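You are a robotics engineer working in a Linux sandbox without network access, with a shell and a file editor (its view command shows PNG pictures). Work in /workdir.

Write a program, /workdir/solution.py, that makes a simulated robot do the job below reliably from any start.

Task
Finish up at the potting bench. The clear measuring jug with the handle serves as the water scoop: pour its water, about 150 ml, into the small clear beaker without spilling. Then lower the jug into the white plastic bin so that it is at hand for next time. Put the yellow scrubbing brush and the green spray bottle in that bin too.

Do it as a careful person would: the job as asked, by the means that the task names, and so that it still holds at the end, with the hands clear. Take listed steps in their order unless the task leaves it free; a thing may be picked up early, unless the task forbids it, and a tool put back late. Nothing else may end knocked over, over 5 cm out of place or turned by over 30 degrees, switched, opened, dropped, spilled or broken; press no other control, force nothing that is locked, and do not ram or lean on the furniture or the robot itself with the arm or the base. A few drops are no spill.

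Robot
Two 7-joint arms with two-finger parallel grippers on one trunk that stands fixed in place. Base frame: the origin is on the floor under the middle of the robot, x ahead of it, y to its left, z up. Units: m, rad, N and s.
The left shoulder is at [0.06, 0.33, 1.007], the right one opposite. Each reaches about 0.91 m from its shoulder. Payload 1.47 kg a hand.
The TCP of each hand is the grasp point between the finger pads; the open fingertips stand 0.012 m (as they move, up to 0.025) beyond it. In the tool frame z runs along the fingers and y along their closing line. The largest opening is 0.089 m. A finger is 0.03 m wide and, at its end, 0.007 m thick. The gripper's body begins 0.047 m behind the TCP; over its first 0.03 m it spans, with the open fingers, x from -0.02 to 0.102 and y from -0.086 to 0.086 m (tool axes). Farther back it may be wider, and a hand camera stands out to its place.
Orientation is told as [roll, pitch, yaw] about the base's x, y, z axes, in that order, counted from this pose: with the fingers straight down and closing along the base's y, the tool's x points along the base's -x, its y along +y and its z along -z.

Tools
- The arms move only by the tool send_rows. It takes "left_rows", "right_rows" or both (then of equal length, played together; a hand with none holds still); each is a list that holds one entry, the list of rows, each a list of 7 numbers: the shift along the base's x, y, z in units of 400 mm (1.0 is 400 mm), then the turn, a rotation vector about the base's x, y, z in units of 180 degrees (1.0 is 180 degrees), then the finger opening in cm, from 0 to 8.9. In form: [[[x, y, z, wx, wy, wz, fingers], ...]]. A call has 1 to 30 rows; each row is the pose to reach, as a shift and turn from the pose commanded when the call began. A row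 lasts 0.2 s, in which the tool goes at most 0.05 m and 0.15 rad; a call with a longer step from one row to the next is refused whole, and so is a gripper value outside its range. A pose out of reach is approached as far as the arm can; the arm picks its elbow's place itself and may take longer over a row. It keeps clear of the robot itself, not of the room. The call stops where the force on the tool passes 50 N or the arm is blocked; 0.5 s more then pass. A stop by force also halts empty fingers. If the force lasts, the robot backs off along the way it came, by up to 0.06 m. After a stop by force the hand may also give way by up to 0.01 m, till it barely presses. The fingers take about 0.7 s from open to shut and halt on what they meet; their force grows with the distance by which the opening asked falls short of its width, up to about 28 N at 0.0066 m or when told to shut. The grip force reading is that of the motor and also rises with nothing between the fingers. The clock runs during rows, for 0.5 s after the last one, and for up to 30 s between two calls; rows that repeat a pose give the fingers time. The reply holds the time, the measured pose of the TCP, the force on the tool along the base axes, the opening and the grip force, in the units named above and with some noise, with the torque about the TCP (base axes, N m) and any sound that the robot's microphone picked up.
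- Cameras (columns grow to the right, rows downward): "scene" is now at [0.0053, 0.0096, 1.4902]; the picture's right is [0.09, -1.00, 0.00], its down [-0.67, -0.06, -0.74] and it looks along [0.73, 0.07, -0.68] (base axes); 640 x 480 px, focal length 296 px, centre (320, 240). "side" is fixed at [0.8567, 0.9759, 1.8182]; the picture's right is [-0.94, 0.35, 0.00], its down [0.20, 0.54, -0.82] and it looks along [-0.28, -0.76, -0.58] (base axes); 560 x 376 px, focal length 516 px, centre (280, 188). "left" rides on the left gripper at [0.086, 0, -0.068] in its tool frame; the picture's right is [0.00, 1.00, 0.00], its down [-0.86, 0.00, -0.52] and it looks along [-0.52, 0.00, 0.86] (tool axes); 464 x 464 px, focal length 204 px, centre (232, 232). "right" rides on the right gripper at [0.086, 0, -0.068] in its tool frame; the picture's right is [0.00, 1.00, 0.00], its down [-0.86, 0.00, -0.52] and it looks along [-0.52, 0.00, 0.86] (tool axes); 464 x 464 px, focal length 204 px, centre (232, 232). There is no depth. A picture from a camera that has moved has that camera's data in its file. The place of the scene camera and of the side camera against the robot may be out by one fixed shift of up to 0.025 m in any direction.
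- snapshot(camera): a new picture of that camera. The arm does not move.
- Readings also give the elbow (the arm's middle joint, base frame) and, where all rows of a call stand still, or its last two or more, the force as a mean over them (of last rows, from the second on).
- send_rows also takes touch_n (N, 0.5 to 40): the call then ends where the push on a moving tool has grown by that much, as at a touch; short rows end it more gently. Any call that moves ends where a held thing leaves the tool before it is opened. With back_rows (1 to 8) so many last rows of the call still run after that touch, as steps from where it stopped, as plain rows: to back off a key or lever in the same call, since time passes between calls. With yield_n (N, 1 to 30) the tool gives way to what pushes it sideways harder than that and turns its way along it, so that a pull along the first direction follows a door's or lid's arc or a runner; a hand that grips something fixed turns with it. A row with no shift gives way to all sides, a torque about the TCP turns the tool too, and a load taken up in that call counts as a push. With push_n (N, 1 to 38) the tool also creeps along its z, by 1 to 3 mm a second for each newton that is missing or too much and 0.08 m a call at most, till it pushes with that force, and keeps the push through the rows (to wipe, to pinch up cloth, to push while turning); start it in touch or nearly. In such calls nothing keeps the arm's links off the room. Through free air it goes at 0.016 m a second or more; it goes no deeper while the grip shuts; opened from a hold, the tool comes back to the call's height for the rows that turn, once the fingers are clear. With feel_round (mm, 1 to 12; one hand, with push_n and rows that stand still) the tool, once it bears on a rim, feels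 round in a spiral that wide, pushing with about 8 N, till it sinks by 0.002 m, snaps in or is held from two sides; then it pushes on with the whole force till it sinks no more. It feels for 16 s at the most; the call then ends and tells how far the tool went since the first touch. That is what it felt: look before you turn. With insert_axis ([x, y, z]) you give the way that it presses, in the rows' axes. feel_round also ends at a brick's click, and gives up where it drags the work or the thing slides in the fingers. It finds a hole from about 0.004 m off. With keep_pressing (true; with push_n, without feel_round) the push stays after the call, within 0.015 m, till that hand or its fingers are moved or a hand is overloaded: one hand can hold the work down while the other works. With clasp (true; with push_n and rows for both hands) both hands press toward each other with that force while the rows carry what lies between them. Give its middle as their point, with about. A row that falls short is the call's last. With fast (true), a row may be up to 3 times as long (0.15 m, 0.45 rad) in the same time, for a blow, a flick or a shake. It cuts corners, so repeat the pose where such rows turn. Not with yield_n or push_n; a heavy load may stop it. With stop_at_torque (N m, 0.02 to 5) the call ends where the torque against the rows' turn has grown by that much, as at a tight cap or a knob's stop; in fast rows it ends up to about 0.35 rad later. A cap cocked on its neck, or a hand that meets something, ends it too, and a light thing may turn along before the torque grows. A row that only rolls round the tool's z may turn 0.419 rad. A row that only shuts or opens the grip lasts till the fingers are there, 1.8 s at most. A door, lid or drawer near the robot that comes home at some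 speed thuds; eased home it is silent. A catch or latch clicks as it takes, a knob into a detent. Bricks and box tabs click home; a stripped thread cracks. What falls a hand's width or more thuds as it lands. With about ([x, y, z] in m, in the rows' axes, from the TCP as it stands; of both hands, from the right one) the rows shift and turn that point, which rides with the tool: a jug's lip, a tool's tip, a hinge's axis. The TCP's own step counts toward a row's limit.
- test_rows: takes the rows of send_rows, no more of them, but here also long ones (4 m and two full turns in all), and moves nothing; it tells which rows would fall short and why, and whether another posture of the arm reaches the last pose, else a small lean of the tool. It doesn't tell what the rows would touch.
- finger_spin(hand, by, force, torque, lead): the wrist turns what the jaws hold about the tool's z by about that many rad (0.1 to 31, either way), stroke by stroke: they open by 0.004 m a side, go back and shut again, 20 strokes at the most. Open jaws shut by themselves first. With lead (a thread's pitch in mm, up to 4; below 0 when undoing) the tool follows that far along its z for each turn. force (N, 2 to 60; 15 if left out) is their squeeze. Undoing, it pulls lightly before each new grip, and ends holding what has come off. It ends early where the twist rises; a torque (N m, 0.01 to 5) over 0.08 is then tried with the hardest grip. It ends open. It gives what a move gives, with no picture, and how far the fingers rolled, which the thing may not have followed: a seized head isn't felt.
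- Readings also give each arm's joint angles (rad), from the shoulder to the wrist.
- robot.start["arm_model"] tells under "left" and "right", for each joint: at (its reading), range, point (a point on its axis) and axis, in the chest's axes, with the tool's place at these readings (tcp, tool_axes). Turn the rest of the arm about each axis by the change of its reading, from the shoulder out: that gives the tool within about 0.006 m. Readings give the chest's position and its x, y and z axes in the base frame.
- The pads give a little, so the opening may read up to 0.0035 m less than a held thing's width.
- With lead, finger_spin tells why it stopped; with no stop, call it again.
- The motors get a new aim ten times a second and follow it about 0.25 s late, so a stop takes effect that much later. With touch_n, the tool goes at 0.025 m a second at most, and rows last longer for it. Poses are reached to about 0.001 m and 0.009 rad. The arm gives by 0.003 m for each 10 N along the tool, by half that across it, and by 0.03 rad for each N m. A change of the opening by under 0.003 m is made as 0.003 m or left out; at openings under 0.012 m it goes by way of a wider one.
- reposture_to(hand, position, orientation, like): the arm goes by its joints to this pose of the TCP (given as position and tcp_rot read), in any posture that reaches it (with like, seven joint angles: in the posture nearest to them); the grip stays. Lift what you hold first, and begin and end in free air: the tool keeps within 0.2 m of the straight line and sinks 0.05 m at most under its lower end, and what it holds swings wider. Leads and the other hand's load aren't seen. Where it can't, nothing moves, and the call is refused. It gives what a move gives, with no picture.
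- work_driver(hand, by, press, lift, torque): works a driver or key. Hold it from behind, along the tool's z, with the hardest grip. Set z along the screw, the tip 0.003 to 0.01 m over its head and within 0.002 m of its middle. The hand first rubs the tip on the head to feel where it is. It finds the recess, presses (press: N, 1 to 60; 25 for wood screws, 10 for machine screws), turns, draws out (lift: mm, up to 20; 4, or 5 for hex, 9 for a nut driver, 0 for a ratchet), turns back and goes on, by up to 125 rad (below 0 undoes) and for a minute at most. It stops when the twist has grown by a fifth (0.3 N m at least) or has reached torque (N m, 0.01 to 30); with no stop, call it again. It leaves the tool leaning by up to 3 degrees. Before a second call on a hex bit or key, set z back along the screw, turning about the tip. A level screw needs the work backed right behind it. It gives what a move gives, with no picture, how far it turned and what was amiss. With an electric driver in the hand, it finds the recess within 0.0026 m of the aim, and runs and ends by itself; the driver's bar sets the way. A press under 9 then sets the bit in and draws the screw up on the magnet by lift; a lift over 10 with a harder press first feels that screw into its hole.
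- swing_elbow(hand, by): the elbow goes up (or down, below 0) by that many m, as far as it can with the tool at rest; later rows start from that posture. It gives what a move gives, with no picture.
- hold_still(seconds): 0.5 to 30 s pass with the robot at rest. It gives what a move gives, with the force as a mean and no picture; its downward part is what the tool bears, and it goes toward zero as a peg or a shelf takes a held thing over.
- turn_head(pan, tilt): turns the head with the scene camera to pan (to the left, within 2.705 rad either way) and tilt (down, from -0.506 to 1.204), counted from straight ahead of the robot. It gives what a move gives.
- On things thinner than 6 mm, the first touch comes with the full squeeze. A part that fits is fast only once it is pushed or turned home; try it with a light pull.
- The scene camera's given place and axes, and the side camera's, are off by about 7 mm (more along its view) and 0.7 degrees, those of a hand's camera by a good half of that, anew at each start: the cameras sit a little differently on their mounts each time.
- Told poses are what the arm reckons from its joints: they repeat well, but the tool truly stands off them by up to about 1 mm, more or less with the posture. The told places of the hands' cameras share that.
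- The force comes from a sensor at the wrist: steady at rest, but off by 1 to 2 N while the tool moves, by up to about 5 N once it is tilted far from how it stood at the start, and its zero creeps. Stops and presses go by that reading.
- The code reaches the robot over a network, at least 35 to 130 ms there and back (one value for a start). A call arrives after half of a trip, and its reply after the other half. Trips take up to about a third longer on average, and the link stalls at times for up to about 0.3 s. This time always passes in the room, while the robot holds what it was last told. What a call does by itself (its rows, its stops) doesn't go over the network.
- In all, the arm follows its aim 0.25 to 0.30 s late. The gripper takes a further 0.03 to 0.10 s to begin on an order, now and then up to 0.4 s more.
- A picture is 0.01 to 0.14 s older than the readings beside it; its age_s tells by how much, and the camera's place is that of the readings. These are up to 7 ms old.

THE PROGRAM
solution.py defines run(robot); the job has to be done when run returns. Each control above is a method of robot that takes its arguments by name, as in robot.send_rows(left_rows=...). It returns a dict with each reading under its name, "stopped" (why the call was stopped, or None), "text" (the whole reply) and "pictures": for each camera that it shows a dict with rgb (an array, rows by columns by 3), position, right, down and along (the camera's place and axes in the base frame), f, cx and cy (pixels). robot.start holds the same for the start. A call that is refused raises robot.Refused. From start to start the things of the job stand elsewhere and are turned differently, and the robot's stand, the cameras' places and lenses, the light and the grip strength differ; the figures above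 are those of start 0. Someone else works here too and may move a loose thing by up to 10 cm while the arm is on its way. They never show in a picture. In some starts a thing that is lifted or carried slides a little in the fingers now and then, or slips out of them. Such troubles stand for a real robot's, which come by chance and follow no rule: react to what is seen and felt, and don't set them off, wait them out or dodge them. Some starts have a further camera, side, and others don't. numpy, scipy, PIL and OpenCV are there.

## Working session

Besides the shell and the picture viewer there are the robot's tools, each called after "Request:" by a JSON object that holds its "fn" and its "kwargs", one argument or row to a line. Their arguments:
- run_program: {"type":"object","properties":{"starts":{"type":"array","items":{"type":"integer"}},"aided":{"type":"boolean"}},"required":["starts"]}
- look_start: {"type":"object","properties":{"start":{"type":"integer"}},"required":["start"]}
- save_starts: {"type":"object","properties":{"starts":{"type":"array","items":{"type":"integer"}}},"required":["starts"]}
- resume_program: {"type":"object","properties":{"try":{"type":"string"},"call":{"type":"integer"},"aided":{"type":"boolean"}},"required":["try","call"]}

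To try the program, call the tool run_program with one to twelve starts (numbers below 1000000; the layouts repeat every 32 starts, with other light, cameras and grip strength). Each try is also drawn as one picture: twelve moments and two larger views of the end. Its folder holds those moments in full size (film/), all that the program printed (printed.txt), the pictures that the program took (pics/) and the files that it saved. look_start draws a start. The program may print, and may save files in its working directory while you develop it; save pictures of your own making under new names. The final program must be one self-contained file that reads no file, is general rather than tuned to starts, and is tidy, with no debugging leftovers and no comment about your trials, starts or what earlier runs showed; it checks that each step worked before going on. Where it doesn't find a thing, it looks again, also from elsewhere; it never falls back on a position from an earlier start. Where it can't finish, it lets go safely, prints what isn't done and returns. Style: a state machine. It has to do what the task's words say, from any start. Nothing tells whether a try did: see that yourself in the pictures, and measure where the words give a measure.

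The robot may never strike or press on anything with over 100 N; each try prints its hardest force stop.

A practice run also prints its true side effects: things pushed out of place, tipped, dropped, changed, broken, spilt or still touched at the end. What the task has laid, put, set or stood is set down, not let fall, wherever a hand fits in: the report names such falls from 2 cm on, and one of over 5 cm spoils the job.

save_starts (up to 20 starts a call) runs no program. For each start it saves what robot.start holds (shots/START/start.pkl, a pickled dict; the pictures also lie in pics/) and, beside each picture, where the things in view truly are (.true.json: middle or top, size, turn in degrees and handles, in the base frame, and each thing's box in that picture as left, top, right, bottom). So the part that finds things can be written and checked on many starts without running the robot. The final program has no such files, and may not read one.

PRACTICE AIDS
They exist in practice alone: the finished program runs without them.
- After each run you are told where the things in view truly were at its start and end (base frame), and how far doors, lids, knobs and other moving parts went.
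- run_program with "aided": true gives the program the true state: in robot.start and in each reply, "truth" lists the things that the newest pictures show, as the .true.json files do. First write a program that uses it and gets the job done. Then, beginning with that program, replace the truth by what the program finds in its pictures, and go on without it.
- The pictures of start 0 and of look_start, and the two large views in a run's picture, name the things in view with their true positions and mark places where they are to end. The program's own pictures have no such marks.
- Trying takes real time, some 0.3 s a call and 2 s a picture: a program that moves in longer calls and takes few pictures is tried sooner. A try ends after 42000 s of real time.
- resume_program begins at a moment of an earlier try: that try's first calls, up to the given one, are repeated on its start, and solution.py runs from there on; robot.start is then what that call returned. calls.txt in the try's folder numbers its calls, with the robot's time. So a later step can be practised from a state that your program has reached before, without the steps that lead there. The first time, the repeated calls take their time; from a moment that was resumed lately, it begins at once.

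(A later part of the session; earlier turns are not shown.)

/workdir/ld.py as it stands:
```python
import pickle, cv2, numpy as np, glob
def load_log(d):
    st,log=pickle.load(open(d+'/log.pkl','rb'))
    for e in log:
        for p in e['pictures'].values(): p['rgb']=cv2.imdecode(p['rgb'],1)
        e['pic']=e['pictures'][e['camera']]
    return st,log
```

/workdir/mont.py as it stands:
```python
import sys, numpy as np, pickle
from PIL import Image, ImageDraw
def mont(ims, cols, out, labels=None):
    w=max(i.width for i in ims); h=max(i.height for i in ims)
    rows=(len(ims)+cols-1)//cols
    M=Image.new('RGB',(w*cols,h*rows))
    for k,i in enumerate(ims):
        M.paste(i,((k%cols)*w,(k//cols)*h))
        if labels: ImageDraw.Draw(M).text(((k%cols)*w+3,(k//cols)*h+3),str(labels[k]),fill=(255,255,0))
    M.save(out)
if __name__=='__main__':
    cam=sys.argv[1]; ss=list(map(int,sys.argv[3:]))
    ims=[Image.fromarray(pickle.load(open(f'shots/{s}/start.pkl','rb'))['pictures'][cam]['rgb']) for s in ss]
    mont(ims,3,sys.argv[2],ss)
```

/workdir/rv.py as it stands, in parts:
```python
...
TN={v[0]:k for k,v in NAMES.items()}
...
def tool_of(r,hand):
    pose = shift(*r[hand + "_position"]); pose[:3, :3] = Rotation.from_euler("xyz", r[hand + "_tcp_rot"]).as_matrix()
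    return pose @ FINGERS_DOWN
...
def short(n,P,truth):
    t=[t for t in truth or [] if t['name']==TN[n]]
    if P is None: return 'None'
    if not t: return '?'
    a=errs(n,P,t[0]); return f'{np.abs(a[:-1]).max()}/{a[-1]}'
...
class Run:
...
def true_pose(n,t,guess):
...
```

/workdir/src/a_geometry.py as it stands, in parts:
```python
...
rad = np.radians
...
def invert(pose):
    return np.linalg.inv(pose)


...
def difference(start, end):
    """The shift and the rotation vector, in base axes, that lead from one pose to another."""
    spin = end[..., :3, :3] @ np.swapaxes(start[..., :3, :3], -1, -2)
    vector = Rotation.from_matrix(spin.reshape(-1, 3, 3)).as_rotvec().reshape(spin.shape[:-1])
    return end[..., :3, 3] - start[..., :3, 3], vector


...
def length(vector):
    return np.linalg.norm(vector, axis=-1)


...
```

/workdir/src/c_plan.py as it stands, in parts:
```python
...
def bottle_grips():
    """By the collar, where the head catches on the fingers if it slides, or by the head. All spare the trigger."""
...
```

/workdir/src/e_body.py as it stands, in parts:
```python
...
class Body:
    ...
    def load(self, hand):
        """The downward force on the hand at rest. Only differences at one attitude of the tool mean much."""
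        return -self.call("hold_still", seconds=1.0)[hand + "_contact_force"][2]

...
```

```bash
cd /workdir && cat story.py rv.py pl.py; ls runs | tail -30
```

```text
"""story.py RUN...: the states of a run in short, with the true and the believed pose of the thing at each errand."""
from rv import *
ST=('survey','approach','take','bring_to_beaker','pour','tip_back','draw_in','bring','set_down','check_place','recover')
AB=dict(zip(ST,'sv ap tk bb po tb di br sd cp RE'.split()))
for d in sys.argv[1:]:
    calls=pickle.load(open(f'runs/{d}/calls.pkl','rb')); print('==',d); last=None; line=''; truth={}; name=None
    for i,c in enumerate(calls,1):
        for t in c['reply'].get('truth') or []: truth[t['name']]=t
        st=[t for t in c['tags'] if t in ST]; s=st[-1] if st else None
        if s!=last and s:
            if s=='approach':
                e=c['errand']; name=e['name']; P=c['world']['things'][name]; t=truth.get(TN[name])
                line+=f"\n {i} {name} {e['hand'][0]} true {np.round(t['centre'],2).tolist()} tilt {t.get('tilt',0)} err {short(name,P,[t])}:"
            line+=f' {AB[s]}'+(str(i) if s=='recover' else '')
        last=s
    print(line[:1500]); w=calls[-1]['world']
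    print('  END',*[f"{n} {np.round(truth[TN[n]]['centre'],2).tolist()} tilt {truth[TN[n]].get('tilt',0)};" for n in STOW_ORDER])
"""Helpers to replay the perception of a recorded run (solution.py namespace from src)."""
import pickle, json, glob, time, sys
exec(''.join(open(f'/workdir/src/{f}.py').read() for f in ('a_geometry','b_arm','c_plan','e_body','d_eyes','f_job')))
np.set_printoptions(precision=3,suppress=True,linewidth=200)
from ld import load_log
from PIL import Image
from mont import mont
NAMES={'measuring jug':('jug',-0.015),'lab beaker':('beaker',0.002),'linen basket':('bin',0),'bench brush':('brush',0),'plant mister':('bottle',0.0075)}
TN={v[0]:k for k,v in NAMES.items()}
CEN={'jug':(0.015,0,0.0725),'brush':(0,0,0.042),'bottle':(-0.0075,0,0.1125),'bin':(0,0,.05),'beaker':(-0.002,0,.0475)}; HAN={'jug':(0.0955,0,0.08),'brush':(-0.0098,0,0.075)}
def true_things(lst):
    out={}
    for t in lst:
        if t['name'] in NAMES:
            n,dx=NAMES[t['name']]; out[n]=place(t['centre'][0],t['centre'][1],t.get('foot_top_z',[BENCH])[0],rad(t['yaw']))@shift(dx,0,0)
    return out
def tool_of(r,hand):
    pose = shift(*r[hand + "_position"]); pose[:3, :3] = Rotation.from_euler("xyz", r[hand + "_tcp_rot"]).as_matrix()
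    return pose @ FINGERS_DOWN
def view_of(e,C):
    c=e['camera']; return View(e['pic'],C[c],None if c=='scene' else (tool_of(e['readings'],c),e['readings'][c+'_width']))
def errs(n,P,t):
    o=[np.round((carry_points(P,np.array([CEN[n]]))[0]-t['centre'])*1000).astype(int)]
    if n in HAN: o.append(np.round((carry_points(P,np.array([HAN[n]]))[0]-t['handles'][0])*1000).astype(int))
    return np.hstack(o+[round(np.degrees(tilt_of(P)))-t.get('tilt',0)])
def short(n,P,truth):
    t=[t for t in truth or [] if t['name']==TN[n]]
    if P is None: return 'None'
    if not t: return '?'
    a=errs(n,P,t[0]); return f'{np.abs(a[:-1]).max()}/{a[-1]}'
def overlay(v,rgb,items,scale=1,col=(0,255,255)):
    im=cv2.resize(rgb,None,fx=scale,fy=scale,interpolation=cv2.INTER_CUBIC).copy()
    for name,P in items:
      if SHAPES[name].parts:
        for _,part in SHAPES[name].parts:
            px=(v.project(carry_points(P,part))+0.5)*scale-0.5
            cv2.polylines(im,[cv2.convexHull(np.round(np.clip(px,-3000,3000)*8).astype(np.int32))],True,col,1,cv2.LINE_AA,3)
      else:
        for c in LOOKS[name].curves:
            px=(v.project(carry_points(P,c.points))+0.5)*scale-0.5
            for p in px: cv2.circle(im,tuple(int(x) for x in np.round(np.clip(p,-3000,3000))),1,col,-1)
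    return im
def crop(v,im,point,scale,size=400):
    c=((v.project(np.array([point]))[0]+0.5)*scale).astype(int)
    return Image.fromarray(im).crop((c[0]-size//2,c[1]-size//2,c[0]+size//2,c[1]+size//2))
class Run:
    def __init__(s,d):
        s.st,s.log=load_log('/workdir/runs/'+d); s.d=d
        s.at={e['call']:i for i,e in enumerate(s.log)}
        cams=[e['cams'] for e in s.log if e.get('cams')]
        if cams: s.C={c:Camera(**k) for c,k in cams[-1].items()}
        else:
            s.C={c:Camera() for c in ('left','right','scene')}
            eyes=Eyes.__new__(Eyes); eyes.first_views=[View(s.st['pictures'][h],s.C[h],(tool_of(s.st,h),s.st[h+'_width'])) for h in HANDS]
            eyes.get_bearings([view_of(e,s.C) for e in s.log[:3]])
    def views(s,*calls): return [view_of(s.log[s.at[c]],s.C) for c in calls]
    def e(s,call): return s.log[s.at[call]]
    def world(s,call): return World(**s.e(call)['world'])
    def truth(s,*calls): return [t for c in calls for t in s.e(c)['truth'] or []]
    def groups(s):
        out=[]
        for e in s.log:
            if out and e['call']==out[-1][-1]+1 and e['camera'] not in [s.e(c)['camera'] for c in out[-1]] and s.e(out[-1][-1])['camera']!='scene' and s.e(out[-1][0])['camera']=='left': out[-1].append(e['call'])
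            else: out.append([e['call']])
        return out
    def state(s,call): return [t for t in s.e(call)['tags'] if t not in('call','picture','look','g','<listcomp>','<module>','run')]
from scipy.optimize import least_squares
SIZE={'jug':(0.173,0.12,0.145),'brush':(0.163,0.063,0.084),'bottle':(0.099,0.053,0.225)}
def true_pose(n,t,guess):
    corners=np.array(CEN[n])+combinations(*[(-a/2,a/2) for a in t['size']]).T
    def pose(x): return advance(guess,x[:3],x[3:])
    def res(x):
        P=pose(x); r=[*(carry_points(P,np.array([CEN[n]]))[0]-t['centre'])/0.0004,(np.degrees(tilt_of(P))-t.get('tilt',0))/0.4]
        if n in HAN and t.get('handles'): r+=[*(carry_points(P,np.array([HAN[n]]))[0]-t['handles'][0])/0.0004]
        if np.degrees(tilt_of(P))<50: r.append(np.degrees(wrap(yaw_of(P)-rad(t['yaw'])))/0.6)
        if 'foot_top_z' in t:
            z=carry_points(P,corners)[:,2]; r+=[(z.min()-t['foot_top_z'][0])/0.0005,(z.max()-t['foot_top_z'][1])/0.0005]
        return np.r_[r,x[3:]/0.3]
    s=least_squares(res,np.zeros(6),x_scale=[.001]*3+[.01]*3); return pose(s.x),np.abs(s.fun).max()
"""pl.py helpers: a Job at a recorded moment, for planning offline."""
from rv import *
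def job_at(d,call=-1):
    calls=pickle.load(open(f'/workdir/runs/{d}/calls.pkl','rb')); st,_=pickle.load(open(f'/workdir/runs/{d}/log.pkl','rb'))
    class R: start=st; Refused=RuntimeError
    job=Job(R()); c=calls[call if call<0 else call-1]
    for k in calls[:calls.index(c)+1 if False else (len(calls) if call<0 else call)]: job.body.readings.update(k['reply'])
    job.world=World(**c['world'])
    return job,calls
def show(w):
    for n,P in w.things.items(): print(' ',n,P[:3,3],'yaw',round(np.degrees(yaw_of(P))),'tilt',round(np.degrees(tilt_of(P))),'axis',P[:3,2])
    print('  front',w.front,'end',w.right_end,[(s[0][:3,3],s[1]) for s in w.clutter])
def why(job,hand,name,only=None):
    p=job.planner(hand,name); g=job.grips[job.world.kind_of(name)]; pose=job.world.things[name]
    tools=np.array([x.tool for x in g]); idx,j=p.arm.postures(pose@tools)
    print(hand,'stretch',np.round(p.stretch(pose@tools),1).tolist())
    for i,q in zip(idx,j):
        tool,links=p.arm.balls(q[None])
        parts={'bench':[job.world.bench()],'wall':job.world.obstacles()[:1],'clutter':job.world.clutter,**{n:solids_at(n,P) for n,P in job.world.things.items()}}
        out=[]
        for n,s in parts.items():
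            a=p.hand_gap(tool,s)[0] if n!=name else 1; b=[clearance(links[:,k:k+1],LINK_RADII[k],s)[0] for k in range(links.shape[1])]; c=clearance(links[:,-1:],ELBOW_REACH,s)[0] if n!=name else 1
            if a<0.006: out.append(f'{n}:hand{1000*a:.0f}')
            if min(b)<0.006: out.append(f'{n}:link{np.argmin(b)}:{1000*min(b):.0f}')
            if c<0.006: out.append(f'{n}:elbow{1000*c:.0f}')
        print('  grip',i,np.round(q,1),out)
015_start4
015_start5
015_start6
015_start7
015_start8
015_start9
016_start12
016_start13
016_start14
016_start15
016_start16
016_start18
016_start19
016_start20
016_start21
016_start30
016_start31
016_start4
017_start0
017_start16
017_start22
017_start23
017_start24
017_start25
017_start26
017_start27
017_start28
017_start29
017_start31
017_start7
```

```bash
cd /workdir && export OMP_NUM_THREADS=1 && timeout 100 python3 story.py runs/017_start29 runs/017_start31 2>&1 | cut -c1-220; diff old/v4/c_plan.py src/c_plan.py | head -80
```

```text
Traceback (most recent call last):
  File "/workdir/story.py", line 6, in <module>
    calls=pickle.load(open(f'runs/{d}/calls.pkl','rb')); print('==',d); last=None; line=''; truth={}; name=None
                      ~~~~^^^^^^^^^^^^^^^^^^^^^^^^^^^^
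FileNotFoundError: [Errno 2] No such file or directory: 'runs/runs/017_start29/calls.pkl'
44c44
<         grips.append(make_grip(tool, 0.056, 0.0255, 0.015 * abs(lean - 10) + 0.15 * abs(roll), rise=0.5))
---
>         grips.append(make_grip(tool, HALF_OPEN, 0.0255, 0.015 * abs(lean - 10) + 0.15 * abs(roll), rise=0.5))
52c52,64
<     """By the collar, where the head catches on the fingers if it slides; by the head; by the body if it lies.
---
>     """By the collar, where the head catches on the fingers if it slides, or by the head. All spare the trigger."""
>     grips = []
>     angles = [(25, 78), (45, 78), *itertools.product((65, 85, 100), (66, 78))]
>     for side, (around, lean) in itertools.product((-1, 1), angles):
>         height = 0.152 - 0.0006 * (78 - lean)
>         tool = place(0, 0, height, side * rad(around)) @ turn_y(rad(lean)) @ FINGERS_DOWN @ shift(z=-0.01)
>         cost = 0.015 * around + 0.1 * max(around - 85, 0) + 0.05 * (78 - lean)
>         grips.append(make_grip(tool, HALF_OPEN if around < 50 else 0.046, 0.032, cost))
>     for end, lean in itertools.product((0, np.pi), rad([-15, 0, 20, 40, 55, 70, 82])):
>         x, z = -0.018 * np.sin(lean) * bool(end), 0.184 + 0.025 * np.cos(lean) + 0.015 * abs(np.sin(lean))
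>         grips.append(make_grip(place(x, 0, z, end) @ turn_y(lean) @ FINGERS_DOWN, HALF_OPEN, 0.024, 3.5, rise=0.3))
>     return grips
> 
54,55c66,67
<     None of them touches the trigger.
<     """
---
> def lying_bottle_grips():
>     """Across its body, round its centre of weight."""
57,65c69,72
<     for side, around in itertools.product((-1, 1), (25, 45, 65, 85)):
<         tool = place(0, 0, 0.152, side * rad(around)) @ turn_y(rad(78)) @ FINGERS_DOWN @ shift(z=-0.01)
<         grips.append(make_grip(tool, 0.056 if around < 50 else 0.046, 0.032, 0.015 * around))
<     for end, lean in itertools.product((0, np.pi), rad([-15, 0, 20, 40, 55, 70])):
<         x, z = -0.014 * np.sin(lean) * bool(end), 0.184 + 0.025 * np.cos(lean) + 0.015 * abs(np.sin(lean))
<         grips.append(make_grip(place(x, 0, z, end) @ turn_y(lean) @ FINGERS_DOWN, 0.056, 0.024, 3.5, rise=0.3))
<     for side, end, lean in itertools.product((-1, 1), (0, np.pi), (60, 75, 90, 110)):
<         tool = place(0, 0, 0.058, side * np.pi / 2) @ turn_y(rad(lean)) @ turn_z(end) @ FINGERS_DOWN
<         grips.append(make_grip(tool, 0.089, 0.082, 8.0))
---
>     for side, end, lean, roll in itertools.product((-1, 1), (0, np.pi), (52, 70, 90, 105, 118), (0, -20, 20)):
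>         over = place(0, 0, 0.058, side * np.pi / 2) @ shift(x=0.005) @ turn_z(rad(roll))
>         tool = over @ turn_y(rad(lean)) @ turn_z(end) @ FINGERS_DOWN
>         grips.append(make_grip(tool, WIDE_OPEN, 0.081, 0.02 * abs(lean - 80) + 0.1 * abs(roll)))
73a81,82
> FAILED_COST = 2.5                 # of a grip, for each time that it has come to nothing
> EASY_REACH = 0.60                 # from a shoulder, for a thing that lies on the bench
139a149,152
>         self.hand = hand_balls(WIDE_OPEN if world.kind_of(name) == "lying bottle" else HALF_OPEN)
> 
>     def hand_gap(self, tools, solids):
>         return clearance(carry_points(tools, self.hand[:, :3]), self.hand[:, 3], solids)
143,144c156,157
<         tool, hand, links = self.arm.balls(joints)
<         gap = np.min([clearance(hand, HAND_BALLS[:, 3], self.room),
---
>         tool, links = self.arm.balls(joints)
>         gap = np.min([self.hand_gap(tool, self.room),
197,198c210
<         _, hand, _ = self.arm.balls(joints)
<         gap = np.minimum(self.gap(joints, standing=True), clearance(hand, HAND_BALLS[:, 3], self.target))
---
>         gap = np.minimum(self.gap(joints, standing=True), self.hand_gap(self.arm.forward(joints)[0], self.target))
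282c294
<         balls = np.vstack([HAND_BALLS, WRIST_BALLS])
---
>         balls = np.vstack([self.hand, WRIST_BALLS])
347a360,373
> 
>     def low_moves(self, plans):
>         """Adds a straight carry close over the bench, to where a fall from higher up would do little harm."""
>         tool = self.arm.forward(plans.joints)[0][0]
>         thing = tool @ invert(plans.grip[0])
>         x, y = combinations(*[np.linspace(-0.24, 0.24, 17)] * 2)
>         moves = shift(x, y, BENCH + OVER_BENCH[0][0] - SHAPES[self.name].lowest(thing))
>         middles = carry_points(moves @ thing, SHAPES[self.name].middle)[:, 0, :2]
>         off_edge = self.world.front + 0.2 - middles[:, 0]
>         on_beaker = 0.2 - length(middles - self.world.things.get("beaker", np.eye(4))[:2, 3])
>         out_of_reach = length(np.abs(middles) - np.abs(self.arm.shoulder[:2])) - EASY_REACH
>         plans = plans.branch(via=moves @ tool)
>         plans.cost = plans.cost + 25 * np.maximum([off_edge, on_beaker, out_of_reach], 0).sum(0) + 4 * np.hypot(x, y)
>         return self.play(plans, plans.via[:, None], holding=True).best(6)
```

```bash
cd /workdir && export OMP_NUM_THREADS=1 && timeout 100 python3 story.py 017_start29 017_start31 017_start7 017_start26 2>&1 | cut -c1-220; for s in 29 31 7 26; do echo == $s; cat runs/017_start$s/printed.txt | cut -c1-200; done; cat trace.py
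```

```text
== 017_start29
 sv
 9 jug l true [0.43, 0.26, 0.97] tilt 0 err 2/0: ap tk bb po tb di br RE46 sv
 56 jug r true [0.54, 0.12, 0.97] tilt 0 err 2/0: ap tk di br sd cp sv
 92 brush r true [0.56, -0.34, 0.94] tilt 0 err 3/0: ap tk sd cp sv
 121 brush r true [0.57, -0.35, 0.94] tilt 0 err 3/0: ap tk di br RE143 sv
 153 bottle l true [0.75, 0.36, 1.01] tilt 0 err 6/0: ap tk sd cp sv
  END jug [0.64, -0.07, 0.98] tilt 0; brush [0.58, -0.31, 0.94] tilt 0; bottle [0.66, 0.46, 0.94] tilt 80;
== 017_start31
 sv
 9 jug l true [0.42, 0.18, 0.97] tilt 0 err 1/0: ap tk bb po tb di br RE46 sv
 56 jug r true [0.42, 0.13, 0.97] tilt 0 err 1/0: ap tk di br sd cp sv
 92 brush r true [0.42, -0.2, 0.94] tilt 0 err 4/0: ap RE99 sv
 109 brush r true [0.44, -0.29, 0.94] tilt 0 err 5/0: ap tk di br RE131 sv
 141 brush r true [0.56, -0.44, 0.94] tilt 0 err 4/0: ap tk di br sd cp sv
 177 bottle l true [0.86, 0.16, 1.01] tilt 0 err 4/0: ap tk sd cp sv
 207 bottle l true [0.68, 0.78, 0.92] tilt 95 err 90/-95: ap RE212 sv
 222 bottle l true [0.68, 0.78, 0.92] tilt 95 err 90/-95: ap RE227 sv
 237 bottle l true [0.68, 0.78, 0.92] tilt 95 err 90/-95: ap RE242 sv
 252 bottle l true [0.68, 0.78, 0.92] tilt 95 err 90/-95: ap RE257 sv
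 267 bottle l true [0.68, 0.78, 0.92] tilt 95 err 90/-95: ap RE272 sv
 283 bottle l true [0.68, 0.78, 0.92] tilt 95 err 90/-95: ap RE288 sv
 298 bottle l true [0.68, 0.78, 0.92] tilt 95 err 93/-95: ap RE304 sv
 321 bottle l true [0.68, 0.78, 0.92] tilt 95 err 125/-95: ap RE326 sv
 338 bottle l true [0.68, 0.78, 0.92] tilt 95 err 90/-95: ap RE344 sv
  END jug [0.68, -0.06, 0.98] tilt 0; brush [0.8, -0.17, 0.95] tilt 0; bottle [0.68, 0.78, 0.92] tilt 95;
== 017_start7
 sv
 9 jug l true [0.7, 0.2, 0.97] tilt 0 err 2/0: ap tk bb po tb di br RE45 sv
 55 jug r true [0.42, 0.14, 0.95] tilt 86 err 2/-1: ap tk br sd cp sv
 90 brush r true [0.59, -0.34, 0.94] tilt 0 err 2/0: ap tk di br RE112 sv
 122 brush r true [0.7, -0.36, 0.93] tilt 106 err 11/5: ap RE129 sv
 139 brush r true [0.7, -0.36, 0.93] tilt 106 err 7/0: ap tk di br sd cp sv
 177 bottle l true [0.92, 0.28, 1.01] tilt 0 err 5/0: ap tk di br RE199 br RE208 br RE223 br RE233 br RE243 br RE253 br RE263 br RE273 br RE283 br RE293 br RE303 br RE313 br RE323 br RE333 br RE343 br RE353 br RE363 br R
  END jug [0.75, -0.05, 0.98] tilt 0; brush [0.65, -0.17, 0.93] tilt 106; bottle [0.63, -0.0, 1.02] tilt 0;
== 017_start26
 sv
 9 jug l true [0.46, 0.35, 0.97] tilt 0 err 2/0: ap tk bb po tb br RE45 sv
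 55 brush r true [0.48, -0.2, 0.94] tilt 0 err 4/0: ap tk di RE71 sv
 81 brush r true [0.52, -0.22, 0.94] tilt 0 err 5/0: ap tk di br RE103 sv
 113 brush r true [0.58, -0.08, 0.93] tilt 106 err 59/-106: ap tk RE121 sv
 131 brush r true [0.57, -0.08, 0.93] tilt 106 err 59/-106: ap tk RE139 sv
 149 brush r true [0.57, -0.08, 0.93] tilt 106 err 59/-106: ap tk RE157 sv
 167 brush r true [0.57, -0.08, 0.93] tilt 106 err 59/-106: ap RE174 sv
 184 brush r true [0.57, -0.08, 0.93] tilt 106 err 59/-106: ap tk RE192 sv
 202 brush r true [0.57, -0.08, 0.93] tilt 106 err 59/-106: ap tk RE210 sv
 220 brush r true [0.57, -0.08, 0.93] tilt 106 err 59/-106: ap RE225 sv
 235 brush r true [0.57, -0.08, 0.93] tilt 106 err 59/-106: ap tk RE243 sv
 253 bottle r true [0.65, 0.11, 1.01] tilt 0 err 4/0: ap tk di br RE275 br RE284 br RE294 br RE304 sv
  END jug [0.25, -0.27, 0.05] tilt 86; brush [0.57, -0.08, 0.93] tilt 106; bottle [0.87, -0.19, 0.93] tilt 95;
== 29
drop jug [0.52 0.09 1.17] 89.0
Trouble in bring: let go for practice.
drop brush [ 0.59 -0.31  1.11] 246.8
Trouble in bring: let go for practice.
Not done: the brush is not in the bin (no hand could take it there).
Not done: the spray bottle is not in the bin (no hand could take it there).
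== 31
drop jug [0.45 0.05 1.16] 95.5
Trouble in bring: let go for practice.
Trouble in approach: the brush has been moved.
drop brush [ 0.57 -0.44  1.09] 255.7
Trouble in bring: let go for practice.
Trouble in approach: the spray bottle does not show where it was.
Trouble in approach: the spray bottle does not show where it was.
Trouble in approach: the spray bottle does not show where it was.
Trouble in approach: the spray bottle does not show where it was.
Trouble in approach: the spray bottle does not show where it was.
Trouble in approach: the spray bottle does not show where it was.
Trouble in approach: the spray bottle does not show where it was.
Trouble in approach: the spray bottle has been moved.
Trouble in approach: the spray bottle does not show where it was.
Not done: the spray bottle is not in the bin (no hand could take it there).
== 7
drop jug [0.54 0.12 1.17] 86.9
Trouble in bring: let go for practice.
drop brush [ 0.65 -0.28  1.11] 208.8
Trouble in bring: let go for practice.
Trouble in approach: the brush has been moved.
drop bottle [0.67 0.31 1.17] 348.6
Trouble in bring: let go for practice.
Trouble in bring: the left hand was stopped: stopped in row 9 (left hand): the force on the tool changed by as much as was asked; the commanded pose now lies on the row's line, as far along as the too
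Trouble in bring: the left hand was stopped: stopped in row 8 (left hand): the force on the tool changed by as much as was asked; the commanded pose now lies on the row's line, as far along as the too
Trouble in bring: the left hand was stopped: stopped in row 14 (left hand): the force on the tool changed by as much as was asked; the commanded pose now lies on the row's line, as far along as the to
Trouble in bring: the left hand was stopped: stopped in row 14 (left hand): the force on the tool changed by as much as was asked; the commanded pose now lies on the row's line, as far along as the to
Trouble in bring: the left hand was stopped: stopped in row 14 (left hand): the force on the tool changed by as much as was asked; the commanded pose now lies on the row's line, as far along as the to
Trouble in bring: the left hand was stopped: stopped in row 14 (left hand): the force on the tool changed by as much as was asked; the commanded pose now lies on the row's line, as far along as the to
Trouble in bring: the left hand was stopped: stopped in row 14 (left hand): the force on the tool changed by as much as was asked; the commanded pose now lies on the row's line, as far along as the to
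Trouble in bring: the left hand was stopped: stopped in row 14 (left hand): the force on the tool changed by as much as was asked; the commanded pose now lies on the row's line, as far along as the to
Trouble in bring: the left hand was stopped: stopped in row 14 (left hand): the force on the tool changed by as much as was asked; the commanded pose now lies on the row's line, as far along as the to
Trouble in bring: the left hand was stopped: stopped in row 14 (left hand): the force on the tool changed by as much as was asked; the commanded pose now lies on the row's line, as far along as the to
Trouble in bring: the left hand was stopped: stopped in row 14 (left hand): the force on the tool changed by as much as was asked; the commanded pose now lies on the row's line, as far along as the to
Trouble in bring: the left hand was stopped: stopped in row 13 (left hand): the force on the tool changed by as much as was asked; the commanded pose now lies on the row's line, as far along as the to
Trouble in bring: the left hand was stopped: stopped in row 14 (left hand): the force on the tool changed by as much as was asked; the commanded pose now lies on the row's line, as far along as the to
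Trouble in bring: the left hand was stopped: stopped in row 13 (left hand): the force on the tool changed by as much as was asked; the commanded pose now lies on the row's line, as far along as the to
Trouble in bring: the left hand was stopped: stopped in row 13 (left hand): the force on the tool changed by as much as was asked; the commanded pose now lies on the row's line, as far along as the to
Trouble in bring: the left hand was stopped: stopped in row 13 (left hand): the force on the tool changed by as much as was asked; the commanded pose now lies on the row's line, as far along as the to
Trouble in bring: the left hand was stopped: stopped in row 13 (left hand): the force on the tool changed by as much as was asked; the commanded pose now lies on the row's line, as far along as the to
Trouble in bring: the left hand was stopped: stopped in row 13 (left hand): the force on the tool changed by as much as was asked; the commanded pose now lies on the row's line, as far along as the to
Trouble in bring: the left hand was stopped: stopped in row 13 (left hand): the force on the tool changed by as much as was asked; the commanded pose now lies on the row's line, as far along as the to
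Trouble in bring: the left hand was stopped: stopped in row 13 (left hand): the force on the tool changed by as much as was asked; the commanded pose now lies on the row's line, as far along as the to
Trouble in bring: the left hand was stopped: stopped in row 13 (left hand): the force on the tool changed by as much as was asked; the commanded pose now lies on the row's line, as far along as the to
Trouble in bring: the left hand was stopped: stopped in row 13 (left hand): the force on the tool changed by as much as was asked; the commanded pose now lies on the row's line, as far along as the to
Trouble in bring: the left hand was stopped: stopped in row 14 (left hand): the force on the tool changed by as much as was asked; the commanded pose now lies on the row's line, as far along as the to
Trouble in bring: the left hand was stopped: stopped in row 13 (left hand): the force on the tool changed by as much as was asked; the commanded pose now lies on the row's line, as far along as the to
Trouble in bring: the left hand was stopped: stopped in row 14 (left hand): the force on the tool changed by as much as was asked; the commanded pose now lies on the row's line, as far along as the to
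Trouble in bring: the left hand was stopped: stopped in row 13 (left hand): the force on the tool changed by as much as was asked; the commanded pose now lies on the row's line, as far along as the to
Trouble in bring: the left hand was stopped: stopped in row 14 (left hand): the force on the tool changed by as much as was asked; the commanded pose now lies on the row's line, as far along as the to
Trouble in bring: the left hand was stopped: stopped in row 13 (left hand): the force on the tool changed by as much as was asked; the commanded pose now lies on the row's line, as far along as the to
Trouble in bring: the left hand was stopped: stopped in row 14 (left hand): the force on the tool changed by as much as was asked; the commanded pose now lies on the row's line, as far along as the to
Trouble in bring: the left hand was stopped: stopped in row 13 (left hand): the force on the tool changed by as much as was asked; the commanded pose now lies on the row's line, as far along as the to
Trouble in bring: the left hand was stopped: stopped in row 14 (left hand): the force on the tool changed by as much as was asked; the commanded pose now lies on the row's line, as far along as the to
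Trouble in bring: the left hand was stopped: stopped in row 14 (left hand): the force on the tool changed by as much as was asked; the commanded pose now lies on the row's line, as far along as the to
Trouble in bring: the left hand was stopped: stopped in row 13 (left hand): the force on the tool changed by as much as was asked; the commanded pose now lies on the row's line, as far along as the to
Trouble in bring: the left hand was stopped: stopped in row 14 (left hand): the force on the tool changed by as much as was asked; the commanded pose now lies on the row's line, as far along as the to
Trouble in bring: the left hand was stopped: stopped in row 13 (left hand): the force on the tool changed by as much as was asked; the commanded pose now lies on the row's line, as far along as the to
Trouble in bring: the left hand was stopped: stopped in row 14 (left hand): the force on the tool changed by as much as was asked; the commanded pose now lies on the row's line, as far along as the to
Trouble in bring: the left hand was stopped: stopped in row 13 (left hand): the force on the tool changed by as much as was asked; the commanded pose now lies on the row's line, as far along as the to
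Trouble in bring: the left hand was stopped: stopped in row 13 (left hand): the force on the tool changed by as much as was asked; the commanded pose now lies on the row's line, as far along as the to
Trouble in bring: the left hand was stopped: stopped in row 13 (left hand): the force on the tool changed by as much as was asked; the commanded pose now lies on the row's line, as far along as the to
Done: the water is in the beaker; the jug, the brush and the spray bottle are in the bin.
== 26
drop jug [ 0.34 -0.1   1.1 ] 87.4
Trouble in bring: let go for practice.
Trouble in draw_in: the right hand was stopped: stopped in row 3 (right hand): the held thing left the tool; the commanded pose is now the measured one.
drop brush [ 0.6  -0.24  1.11] 183.1
Trouble in bring: let go for practice.
Trouble in take: the right hand was stopped: stopped in row 13 (right hand): the force on the tool changed by as much as was asked; the commanded pose now lies on the row's line, as far along as the t
Trouble in take: the right hand was stopped: stopped in row 12 (right hand): the force on the tool changed by as much as was asked; the commanded pose now lies on the row's line, as far along as the t
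Trouble in take: the right hand was stopped: stopped in row 13 (right hand): the force on the tool changed by as much as was asked; the commanded pose now lies on the row's line, as far along as the t
Trouble in approach: the brush does not show where it was.
Trouble in take: the right hand was stopped: stopped in row 13 (right hand): the force on the tool changed by as much as was asked; the commanded pose now lies on the row's line, as far along as the t
Trouble in take: the right hand was stopped: stopped in row 12 (right hand): the force on the tool changed by as much as was asked; the commanded pose now lies on the row's line, as far along as the t
Trouble in approach: the brush does not show where it was.
Trouble in take: the right hand was stopped: stopped in row 12 (right hand): the force on the tool changed by as much as was asked; the commanded pose now lies on the row's line, as far along as the t
drop bottle [ 0.65 -0.02  1.2 ] 473.5
Trouble in bring: let go for practice.
Trouble in bring: the right hand was stopped: stopped in row 6 (right hand): the force on the tool changed by as much as was asked; the commanded pose now lies on the row's line, as far along as the t
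Trouble in bring: the right hand was stopped: stopped in row 21 (right hand): the force on the tool changed by as much as was asked; the commanded pose now lies on the row's line, as far along as the 
Trouble in bring: the right hand was stopped: stopped in row 21 (right hand): the force on the tool changed by as much as was asked; the commanded pose now lies on the row's line, as far along as the 
Not done: the brush is not in the bin (no hand could take it there).
Not done: the spray bottle is not in the bin (no hand could take it there).
import pickle,sys
d=sys.argv[1]; a,b=int(sys.argv[2]),int(sys.argv[3]); h=sys.argv[4] if len(sys.argv)>4 else 'left'
calls=pickle.load(open(f'runs/{d}/calls.pkl','rb'))
for i,c in enumerate(calls[a-1:b],a):
    r=c['reply']; st=[t for t in c['tags'] if t not in('call','send','g','run','picture','look')][:2]
    if c['name']=='snapshot': print(i,'snap',c['args']['camera'],st); continue
    print(i,c['name'],st,r['time_s'],r[h+'_position'],'w',r[h+'_width'],'g',r[h+'_grasp_force'],'F',r.get(h+'_mean force',r[h+'_contact_force']),'M',r[h+'_moment'],(r['stopped'] or '')[:70])
```

```bash
cd /workdir && export OMP_NUM_THREADS=1 && python3 trace.py 017_start29 153 182 left | cut -c1-230; echo; python3 trace.py 017_start31 177 206 left | cut -c1-230
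cat > k1.py <<'E'
from pl import *
for d,a,b in (('017_start29',153,182),('017_start31',177,206)):
    calls=pickle.load(open(f'runs/{d}/calls.pkl','rb')); fits=pickle.load(open(f'runs/{d}/fits.pkl','rb'))
    g=calls[a]['errand']['grip']; G=bottle_grips(); k=np.argmin([np.abs(x.tool-g).sum() for x in G]); print(d,'grip',k,G[k].opening,G[k].cost,g[:3,3],g[:3,2])
    for f in fits:
        if a<=f['call']<=b and f['name']=='bottle':
            t=[t for t in calls[f['call']-1]['reply'].get('truth') or [] if t['name']==TN['bottle']]
            print(f['call'],f['kind'],round(f['q'],2),f.get('slide',np.eye(4))[:3,3]*1000,short('bottle',f['pose'],t),t and (t[0]['centre'],t[0].get('tilt'),t[0]['yaw']))
E
python3 k1.py
```

```text
153 reposture_to ['swing', 'swing_to'] 276.6 [0.3298, 0.3008, 1.2903] w 0.0441 g 0.0 F [0.0, -0.2, 0.4] M [0.04, 0.04, 0.03] 
154 send_rows ['set_fingers', 'approach'] 277.6 [0.3298, 0.3009, 1.2903] w 0.056 g 0.2 F [0.05, -0.2, 0.32] M [0.03, 0.05, 0.05] 
155 hold_still ['set_fingers', 'approach'] 278.7 [0.3298, 0.301, 1.2903] w 0.056 g 0.1 F [0.06, -0.2, 0.33] M [0.02, 0.05, 0.03] 
156 reposture_to ['swing', 'swing_to'] 281.0 [0.633, 0.4339, 1.0808] w 0.056 g 0.0 F [0.0, 0.1, 0.5] M [0.05, 0.07, 0.0] 
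157 snap left ['approach', '<module>']
158 send_rows ['follow', 'follow'] 282.9 [0.6931, 0.3948, 1.0674] w 0.056 g 0.0 F [0.0, 0.1, 0.6] M [0.04, 0.08, 0.0] 
159 snap left ['approach', '<module>']
160 send_rows ['follow', 'follow'] 286.8 [0.7433, 0.3683, 1.0545] w 0.056 g 0.1 F [0.1, -0.3, 0.4] M [0.03, 0.08, 0.04] 
161 hold_still ['load', 'take'] 288.4 [0.7432, 0.3683, 1.0544] w 0.056 g 0.0 F [-0.02, -0.1, 0.54] M [0.04, 0.07, 0.02] 
162 send_rows ['set_fingers', 'take'] 290.4 [0.7431, 0.3681, 1.0544] w 0.0319 g 22.7 F [-0.39, -0.2, 0.5] M [0.1, -0.01, 0.03] 
163 hold_still ['set_fingers', 'take'] 291.5 [0.7431, 0.3681, 1.0544] w 0.0319 g 22.8 F [-0.53, -0.09, 0.48] M [0.1, -0.01, 0.05] 
164 snap left ['check_hold', 'take']
165 send_rows ['follow', 'follow'] 293.4 [0.7437, 0.3675, 1.0785] w 0.0325 g 22.8 F [0.1, -0.1, -4.8] M [-0.02, -0.05, 0.01] 
166 hold_still ['load', 'take'] 294.9 [0.7436, 0.3677, 1.0786] w 0.0319 g 23.0 F [-0.01, -0.08, -4.78] M [-0.01, -0.04, 0.02] 
167 snap left ['check_hold', 'take']
168 hold_still ['load', 'lower_until_borne'] 297.0 [0.7436, 0.3677, 1.0786] w 0.0319 g 23.4 F [0.0, -0.1, -4.76] M [-0.02, -0.05, 0.02] 
169 send_rows ['lower_until_borne', 'set_down'] 299.0 [0.7437, 0.3677, 1.071] w 0.0319 g 22.4 F [0.2, -0.1, -2.6] M [0.01, -0.04, 0.0] stopped in row 7 (left hand): the force on the tool changed by as much
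170 send_rows ['lower_until_borne', 'set_down'] 299.8 [0.7438, 0.3676, 1.071] w 0.0319 g 23.0 F [-0.2, -0.2, -1.4] M [0.01, 0.03, 0.01] 
171 hold_still ['load', 'lower_until_borne'] 301.4 [0.7438, 0.3676, 1.071] w 0.0319 g 22.8 F [-0.06, -0.22, -0.7] M [0.02, 0.02, 0.01] 
172 send_rows ['set_fingers', 'open_and_leave'] 302.9 [0.7438, 0.3677, 1.0702] w 0.0557 g 0.1 F [0.1, 0.15, -2.54] M [0.1, -0.06, 0.04] 
173 hold_still ['set_fingers', 'open_and_leave'] 303.9 [0.7438, 0.3676, 1.0704] w 0.0557 g 0.1 F [0.06, 0.25, -2.92] M [0.1, -0.07, 0.05] 
174 send_rows ['follow', 'follow'] 306.4 [0.6336, 0.431, 1.096] w 0.0557 g 0.0 F [-0.6, -0.3, -4.6] M [0.13, -0.12, 0.04] 
175 snap left ['check_place', '<module>']
176 send_rows ['follow', 'follow'] 309.3 [0.6336, 0.4319, 1.2276] w 0.0557 g 0.1 F [-0.1, -0.2, 0.6] M [0.04, 0.06, 0.04] 
177 reposture_to ['swing', 'swing_to'] 312.0 [0.3009, 0.58, 1.2798] w 0.0557 g 0.1 F [-0.1, -0.2, 0.4] M [0.04, 0.03, 0.03] 
178 send_rows ['follow', 'follow'] 315.0 [0.329, 0.3005, 1.2901] w 0.0557 g 0.0 F [0.0, -0.2, 0.5] M [0.04, 0.05, 0.03] 
179 send_rows ['follow', 'follow'] 317.0 [0.329, 0.3005, 1.2901] w 0.0557 g 0.1 F [-0.2, -0.5, 0.5] M [0.06, 0.04, 0.08] 
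180 snap left ['look_for', 'survey']
181 snap right ['look_for', 'survey']
182 snap scene ['look_for', 'survey']

177 reposture_to ['swing', 'swing_to'] 338.9 [0.3301, 0.3013, 1.2898] w 0.0439 g 0.1 F [-0.3, -0.1, -0.3] M [0.03, -0.08, 0.04] 
178 send_rows ['set_fingers', 'approach'] 340.2 [0.3301, 0.3013, 1.2898] w 0.0472 g 0.0 F [-0.32, -0.15, -0.14] M [0.03, -0.05, 0.04] 
179 hold_still ['set_fingers', 'approach'] 341.3 [0.3301, 0.3013, 1.2898] w 0.0472 g 0.0 F [-0.32, -0.17, -0.13] M [0.03, -0.09, 0.04] 
180 reposture_to ['swing', 'swing_to'] 345.6 [0.7295, 0.115, 1.0813] w 0.0472 g 0.1 F [-0.8, -0.4, -0.1] M [0.02, -0.08, 0.03] 
181 snap left ['approach', '<module>']
182 send_rows ['follow', 'follow'] 347.5 [0.794, 0.1391, 1.067] w 0.0472 g 0.1 F [-0.7, -1.4, -0.3] M [0.05, -0.08, 0.16] 
183 snap left ['approach', '<module>']
184 send_rows ['follow', 'follow'] 351.5 [0.852, 0.1475, 1.0544] w 0.0472 g 0.0 F [-0.8, -0.3, -0.3] M [0.02, -0.1, 0.03] 
185 hold_still ['load', 'take'] 353.1 [0.8519, 0.1475, 1.0544] w 0.0472 g 0.1 F [-0.8, -0.28, -0.31] M [0.03, -0.12, 0.04] 
186 send_rows ['set_fingers', 'take'] 355.1 [0.8519, 0.1474, 1.0544] w 0.0324 g 26.7 F [-1.02, 0.3, -0.08] M [0.04, -0.07, 0.0] 
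187 hold_still ['set_fingers', 'take'] 356.3 [0.8519, 0.1473, 1.0544] w 0.0324 g 27.4 F [-1.02, 1.39, 2.17] M [0.05, -0.07, 0.03] 
188 snap left ['check_hold', 'take']
189 send_rows ['follow', 'follow'] 358.0 [0.8527, 0.147, 1.077] w 0.0345 g 1.7 F [-0.8, -0.3, -5.5] M [0.04, -0.15, 0.02] 
190 hold_still ['load', 'take'] 359.7 [0.8529, 0.1465, 1.0781] w 0.0345 g 26.4 F [-0.81, -0.38, -5.51] M [0.08, -0.1, 0.05] 
191 snap left ['check_hold', 'take']
192 hold_still ['load', 'lower_until_borne'] 362.0 [0.8529, 0.1465, 1.0781] w 0.0345 g 26.9 F [-0.82, -0.39, -5.53] M [0.08, -0.08, 0.04] 
193 send_rows ['lower_until_borne', 'set_down'] 363.8 [0.8529, 0.1465, 1.0737] w 0.0345 g 27.5 F [-0.7, -0.7, -2.9] M [0.07, -0.06, 0.08] stopped in row 6 (left hand): the force on the tool changed by as much
194 send_rows ['lower_until_borne', 'set_down'] 364.6 [0.8521, 0.1467, 1.0737] w 0.0345 g 26.9 F [-0.3, -0.6, -2.7] M [0.1, -0.17, 0.06] 
195 hold_still ['load', 'lower_until_borne'] 366.2 [0.852, 0.1467, 1.0737] w 0.0345 g 27.2 F [-0.22, -0.67, -1.7] M [0.07, -0.19, 0.06] 
196 send_rows ['set_fingers', 'open_and_leave'] 367.6 [0.8525, 0.1464, 1.073] w 0.0452 g 0.1 F [-0.67, -0.67, -2.25] M [0.04, -0.09, 0.01] 
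197 hold_still ['set_fingers', 'open_and_leave'] 368.7 [0.8525, 0.1465, 1.073] w 0.0452 g 0.0 F [-0.81, -0.79, -2.57] M [0.04, -0.11, 0.02] 
198 send_rows ['follow', 'follow'] 371.1 [0.7277, 0.1194, 1.0971] w 0.0449 g 0.1 F [-0.9, -0.5, -5.7] M [0.11, -0.1, 0.06] 
199 snap left ['check_place', '<module>']
200 send_rows ['follow', 'follow'] 374.0 [0.7279, 0.1204, 1.2274] w 0.0449 g 0.1 F [-0.7, -0.2, -5.7] M [0.1, -0.12, 0.01] 
201 reposture_to ['swing', 'swing_to'] 378.4 [0.3001, 0.5795, 1.2802] w 0.0456 g 0.0 F [-0.5, -0.3, 0.2] M [0.06, -0.05, 0.06] 
202 send_rows ['follow', 'follow'] 381.2 [0.3303, 0.3011, 1.2897] w 0.0456 g 0.1 F [-0.4, -0.2, -0.3] M [0.03, -0.08, 0.04] 
203 send_rows ['follow', 'follow'] 383.3 [0.3302, 0.3012, 1.2897] w 0.0456 g 0.1 F [-0.4, -0.2, -0.2] M [0.03, -0.07, 0.04] 
204 snap left ['look_for', 'survey']
205 snap right ['look_for', 'survey']
206 snap scene ['look_for', 'survey']
017_start29 grip 0 0.056 0.375 [ 0.009 -0.004  0.154] [-0.887  0.413 -0.208]
157 around 0.9 [0. 0. 0.] 6/0 ([0.754, 0.364, 1.012], 0, 175.0)
159 around 0.93 [0. 0. 0.] 5/0 ([0.754, 0.364, 1.012], 0, 175.0)
167 hold 0.71 [-13.066   0.002   2.498] 23/-15 ([0.736, 0.375, 1.022], 16, 175.0)
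175 around 0.46 [0. 0. 0.] 29/-26 ([0.608, 0.415, 1.034], 26, 179.0)
182 around 0.1 [0. 0. 0.] 68/-80 ([0.664, 0.459, 0.944], 80, -161.0)
182 anywhere 0.79 [0. 0. 0.] 12/3 ([0.664, 0.459, 0.944], 80, -161.0)
017_start31 grip 7 0.046 3.0 [-0.002 -0.01   0.154] [ 0.17   0.963 -0.208]
181 around 0.9 [0. 0. 0.] 5/0 ([0.855, 0.155, 1.012], 0, -68.0)
183 around 0.89 [0. 0. 0.] 4/0 ([0.855, 0.155, 1.012], 0, -68.0)
191 hold 0.74 [-18.537  -0.049   2.334] 7/-9 ([0.852, 0.148, 1.019], 9, -73.0)
199 around 0.62 [0. 0. 0.] 24/-13 ([0.726, 0.118, 1.037], 13, -74.0)
206 around -0.82 [0. 0. 0.] 859/-95 ([0.679, 0.783, 0.922], 95, -93.0)
206 anywhere 0.4 [0. 0. 0.] 90/-95 ([0.679, 0.783, 0.922], 95, -93.0)
```

```bash
cd /workdir && export OMP_NUM_THREADS=1 && cat > k2.py <<'E'
from pl import *
import os
G=bottle_grips()
for d in sorted(glob.glob('runs/01[4-7]_*')):
    d=d[5:]
    if not os.path.exists(f'runs/{d}/calls.pkl'): continue
    calls=pickle.load(open(f'runs/{d}/calls.pkl','rb')); fits=pickle.load(open(f'runs/{d}/fits.pkl','rb'))
    out=[];last=None
    for i,c in enumerate(calls,1):
        e=c['errand']
        if not e or e['hold'] is None or c['name']!='snapshot' or c['args']['camera']!=e['hand']: continue
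        t=[t for t in c['reply'].get('truth') or [] if t['name']==TN[e['name']]]
        if not t: continue
        rd={}
        for k in calls[:i]: rd.update(k['reply'])
        tool=tool_of(rd,e['hand']); P0=tool@invert(e['grip'])
        P,res=true_pose(e['name'],t[0],P0)
        D=invert(tool)@P@e['grip']
        mv,sp=difference(np.eye(4),D)
        if length(mv)>0.009 or length(sp)>rad(7):
            f=[f for f in fits if f['call']==i and f['kind']=='hold']
            key=(e['name'],tuple(np.round(mv*200)))
            if key!=last:
                out.append(f"  {i} {e['name']} grip {np.round(e['grip'][:3,3],3)} z{np.round(e['grip'][:3,2],2)} {[t for t in c['tags'] if t in ('take','bring','pour','draw_in','tip_back','recover')]} move {np.round(mv*1000)} spin {np.round(np.degrees(sp))} est err {f and short(e['name'],f[0]['pose'],t)} res {res:.0f}")
            last=key
    if out: print(d); print('\n'.join(out))
E
timeout 500 python3 k2.py
```

```text
Traceback (most recent call last):
  File "/workdir/k2.py", line 7, in <module>
    calls=pickle.load(open(f'runs/{d}/calls.pkl','rb')); fits=pickle.load(open(f'runs/{d}/fits.pkl','rb'))
                                                                          ~~~~^^^^^^^^^^^^^^^^^^^^^^^^^^^
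FileNotFoundError: [Errno 2] No such file or directory: 'runs/014_start0/fits.pkl'
```

```bash
cd /workdir && export OMP_NUM_THREADS=1 && cat > k3.py <<'E'
from rv import *
ims=[]
for d,cs in (('017_start29',(164,167,175)),('017_start31',(188,191,199))):
    R=Run(d)
    for c in cs:
        e=R.e(c); ims.append(Image.fromarray(e['pic']['rgb']))
W=Image.new('RGB',(464*3,464*2))
for k,im in enumerate(ims): W.paste(im,(464*(k%3),464*(k//3)))
W.save('v/k3.png')
E
timeout 200 python3 k3.py
```

```text
(no output)
```

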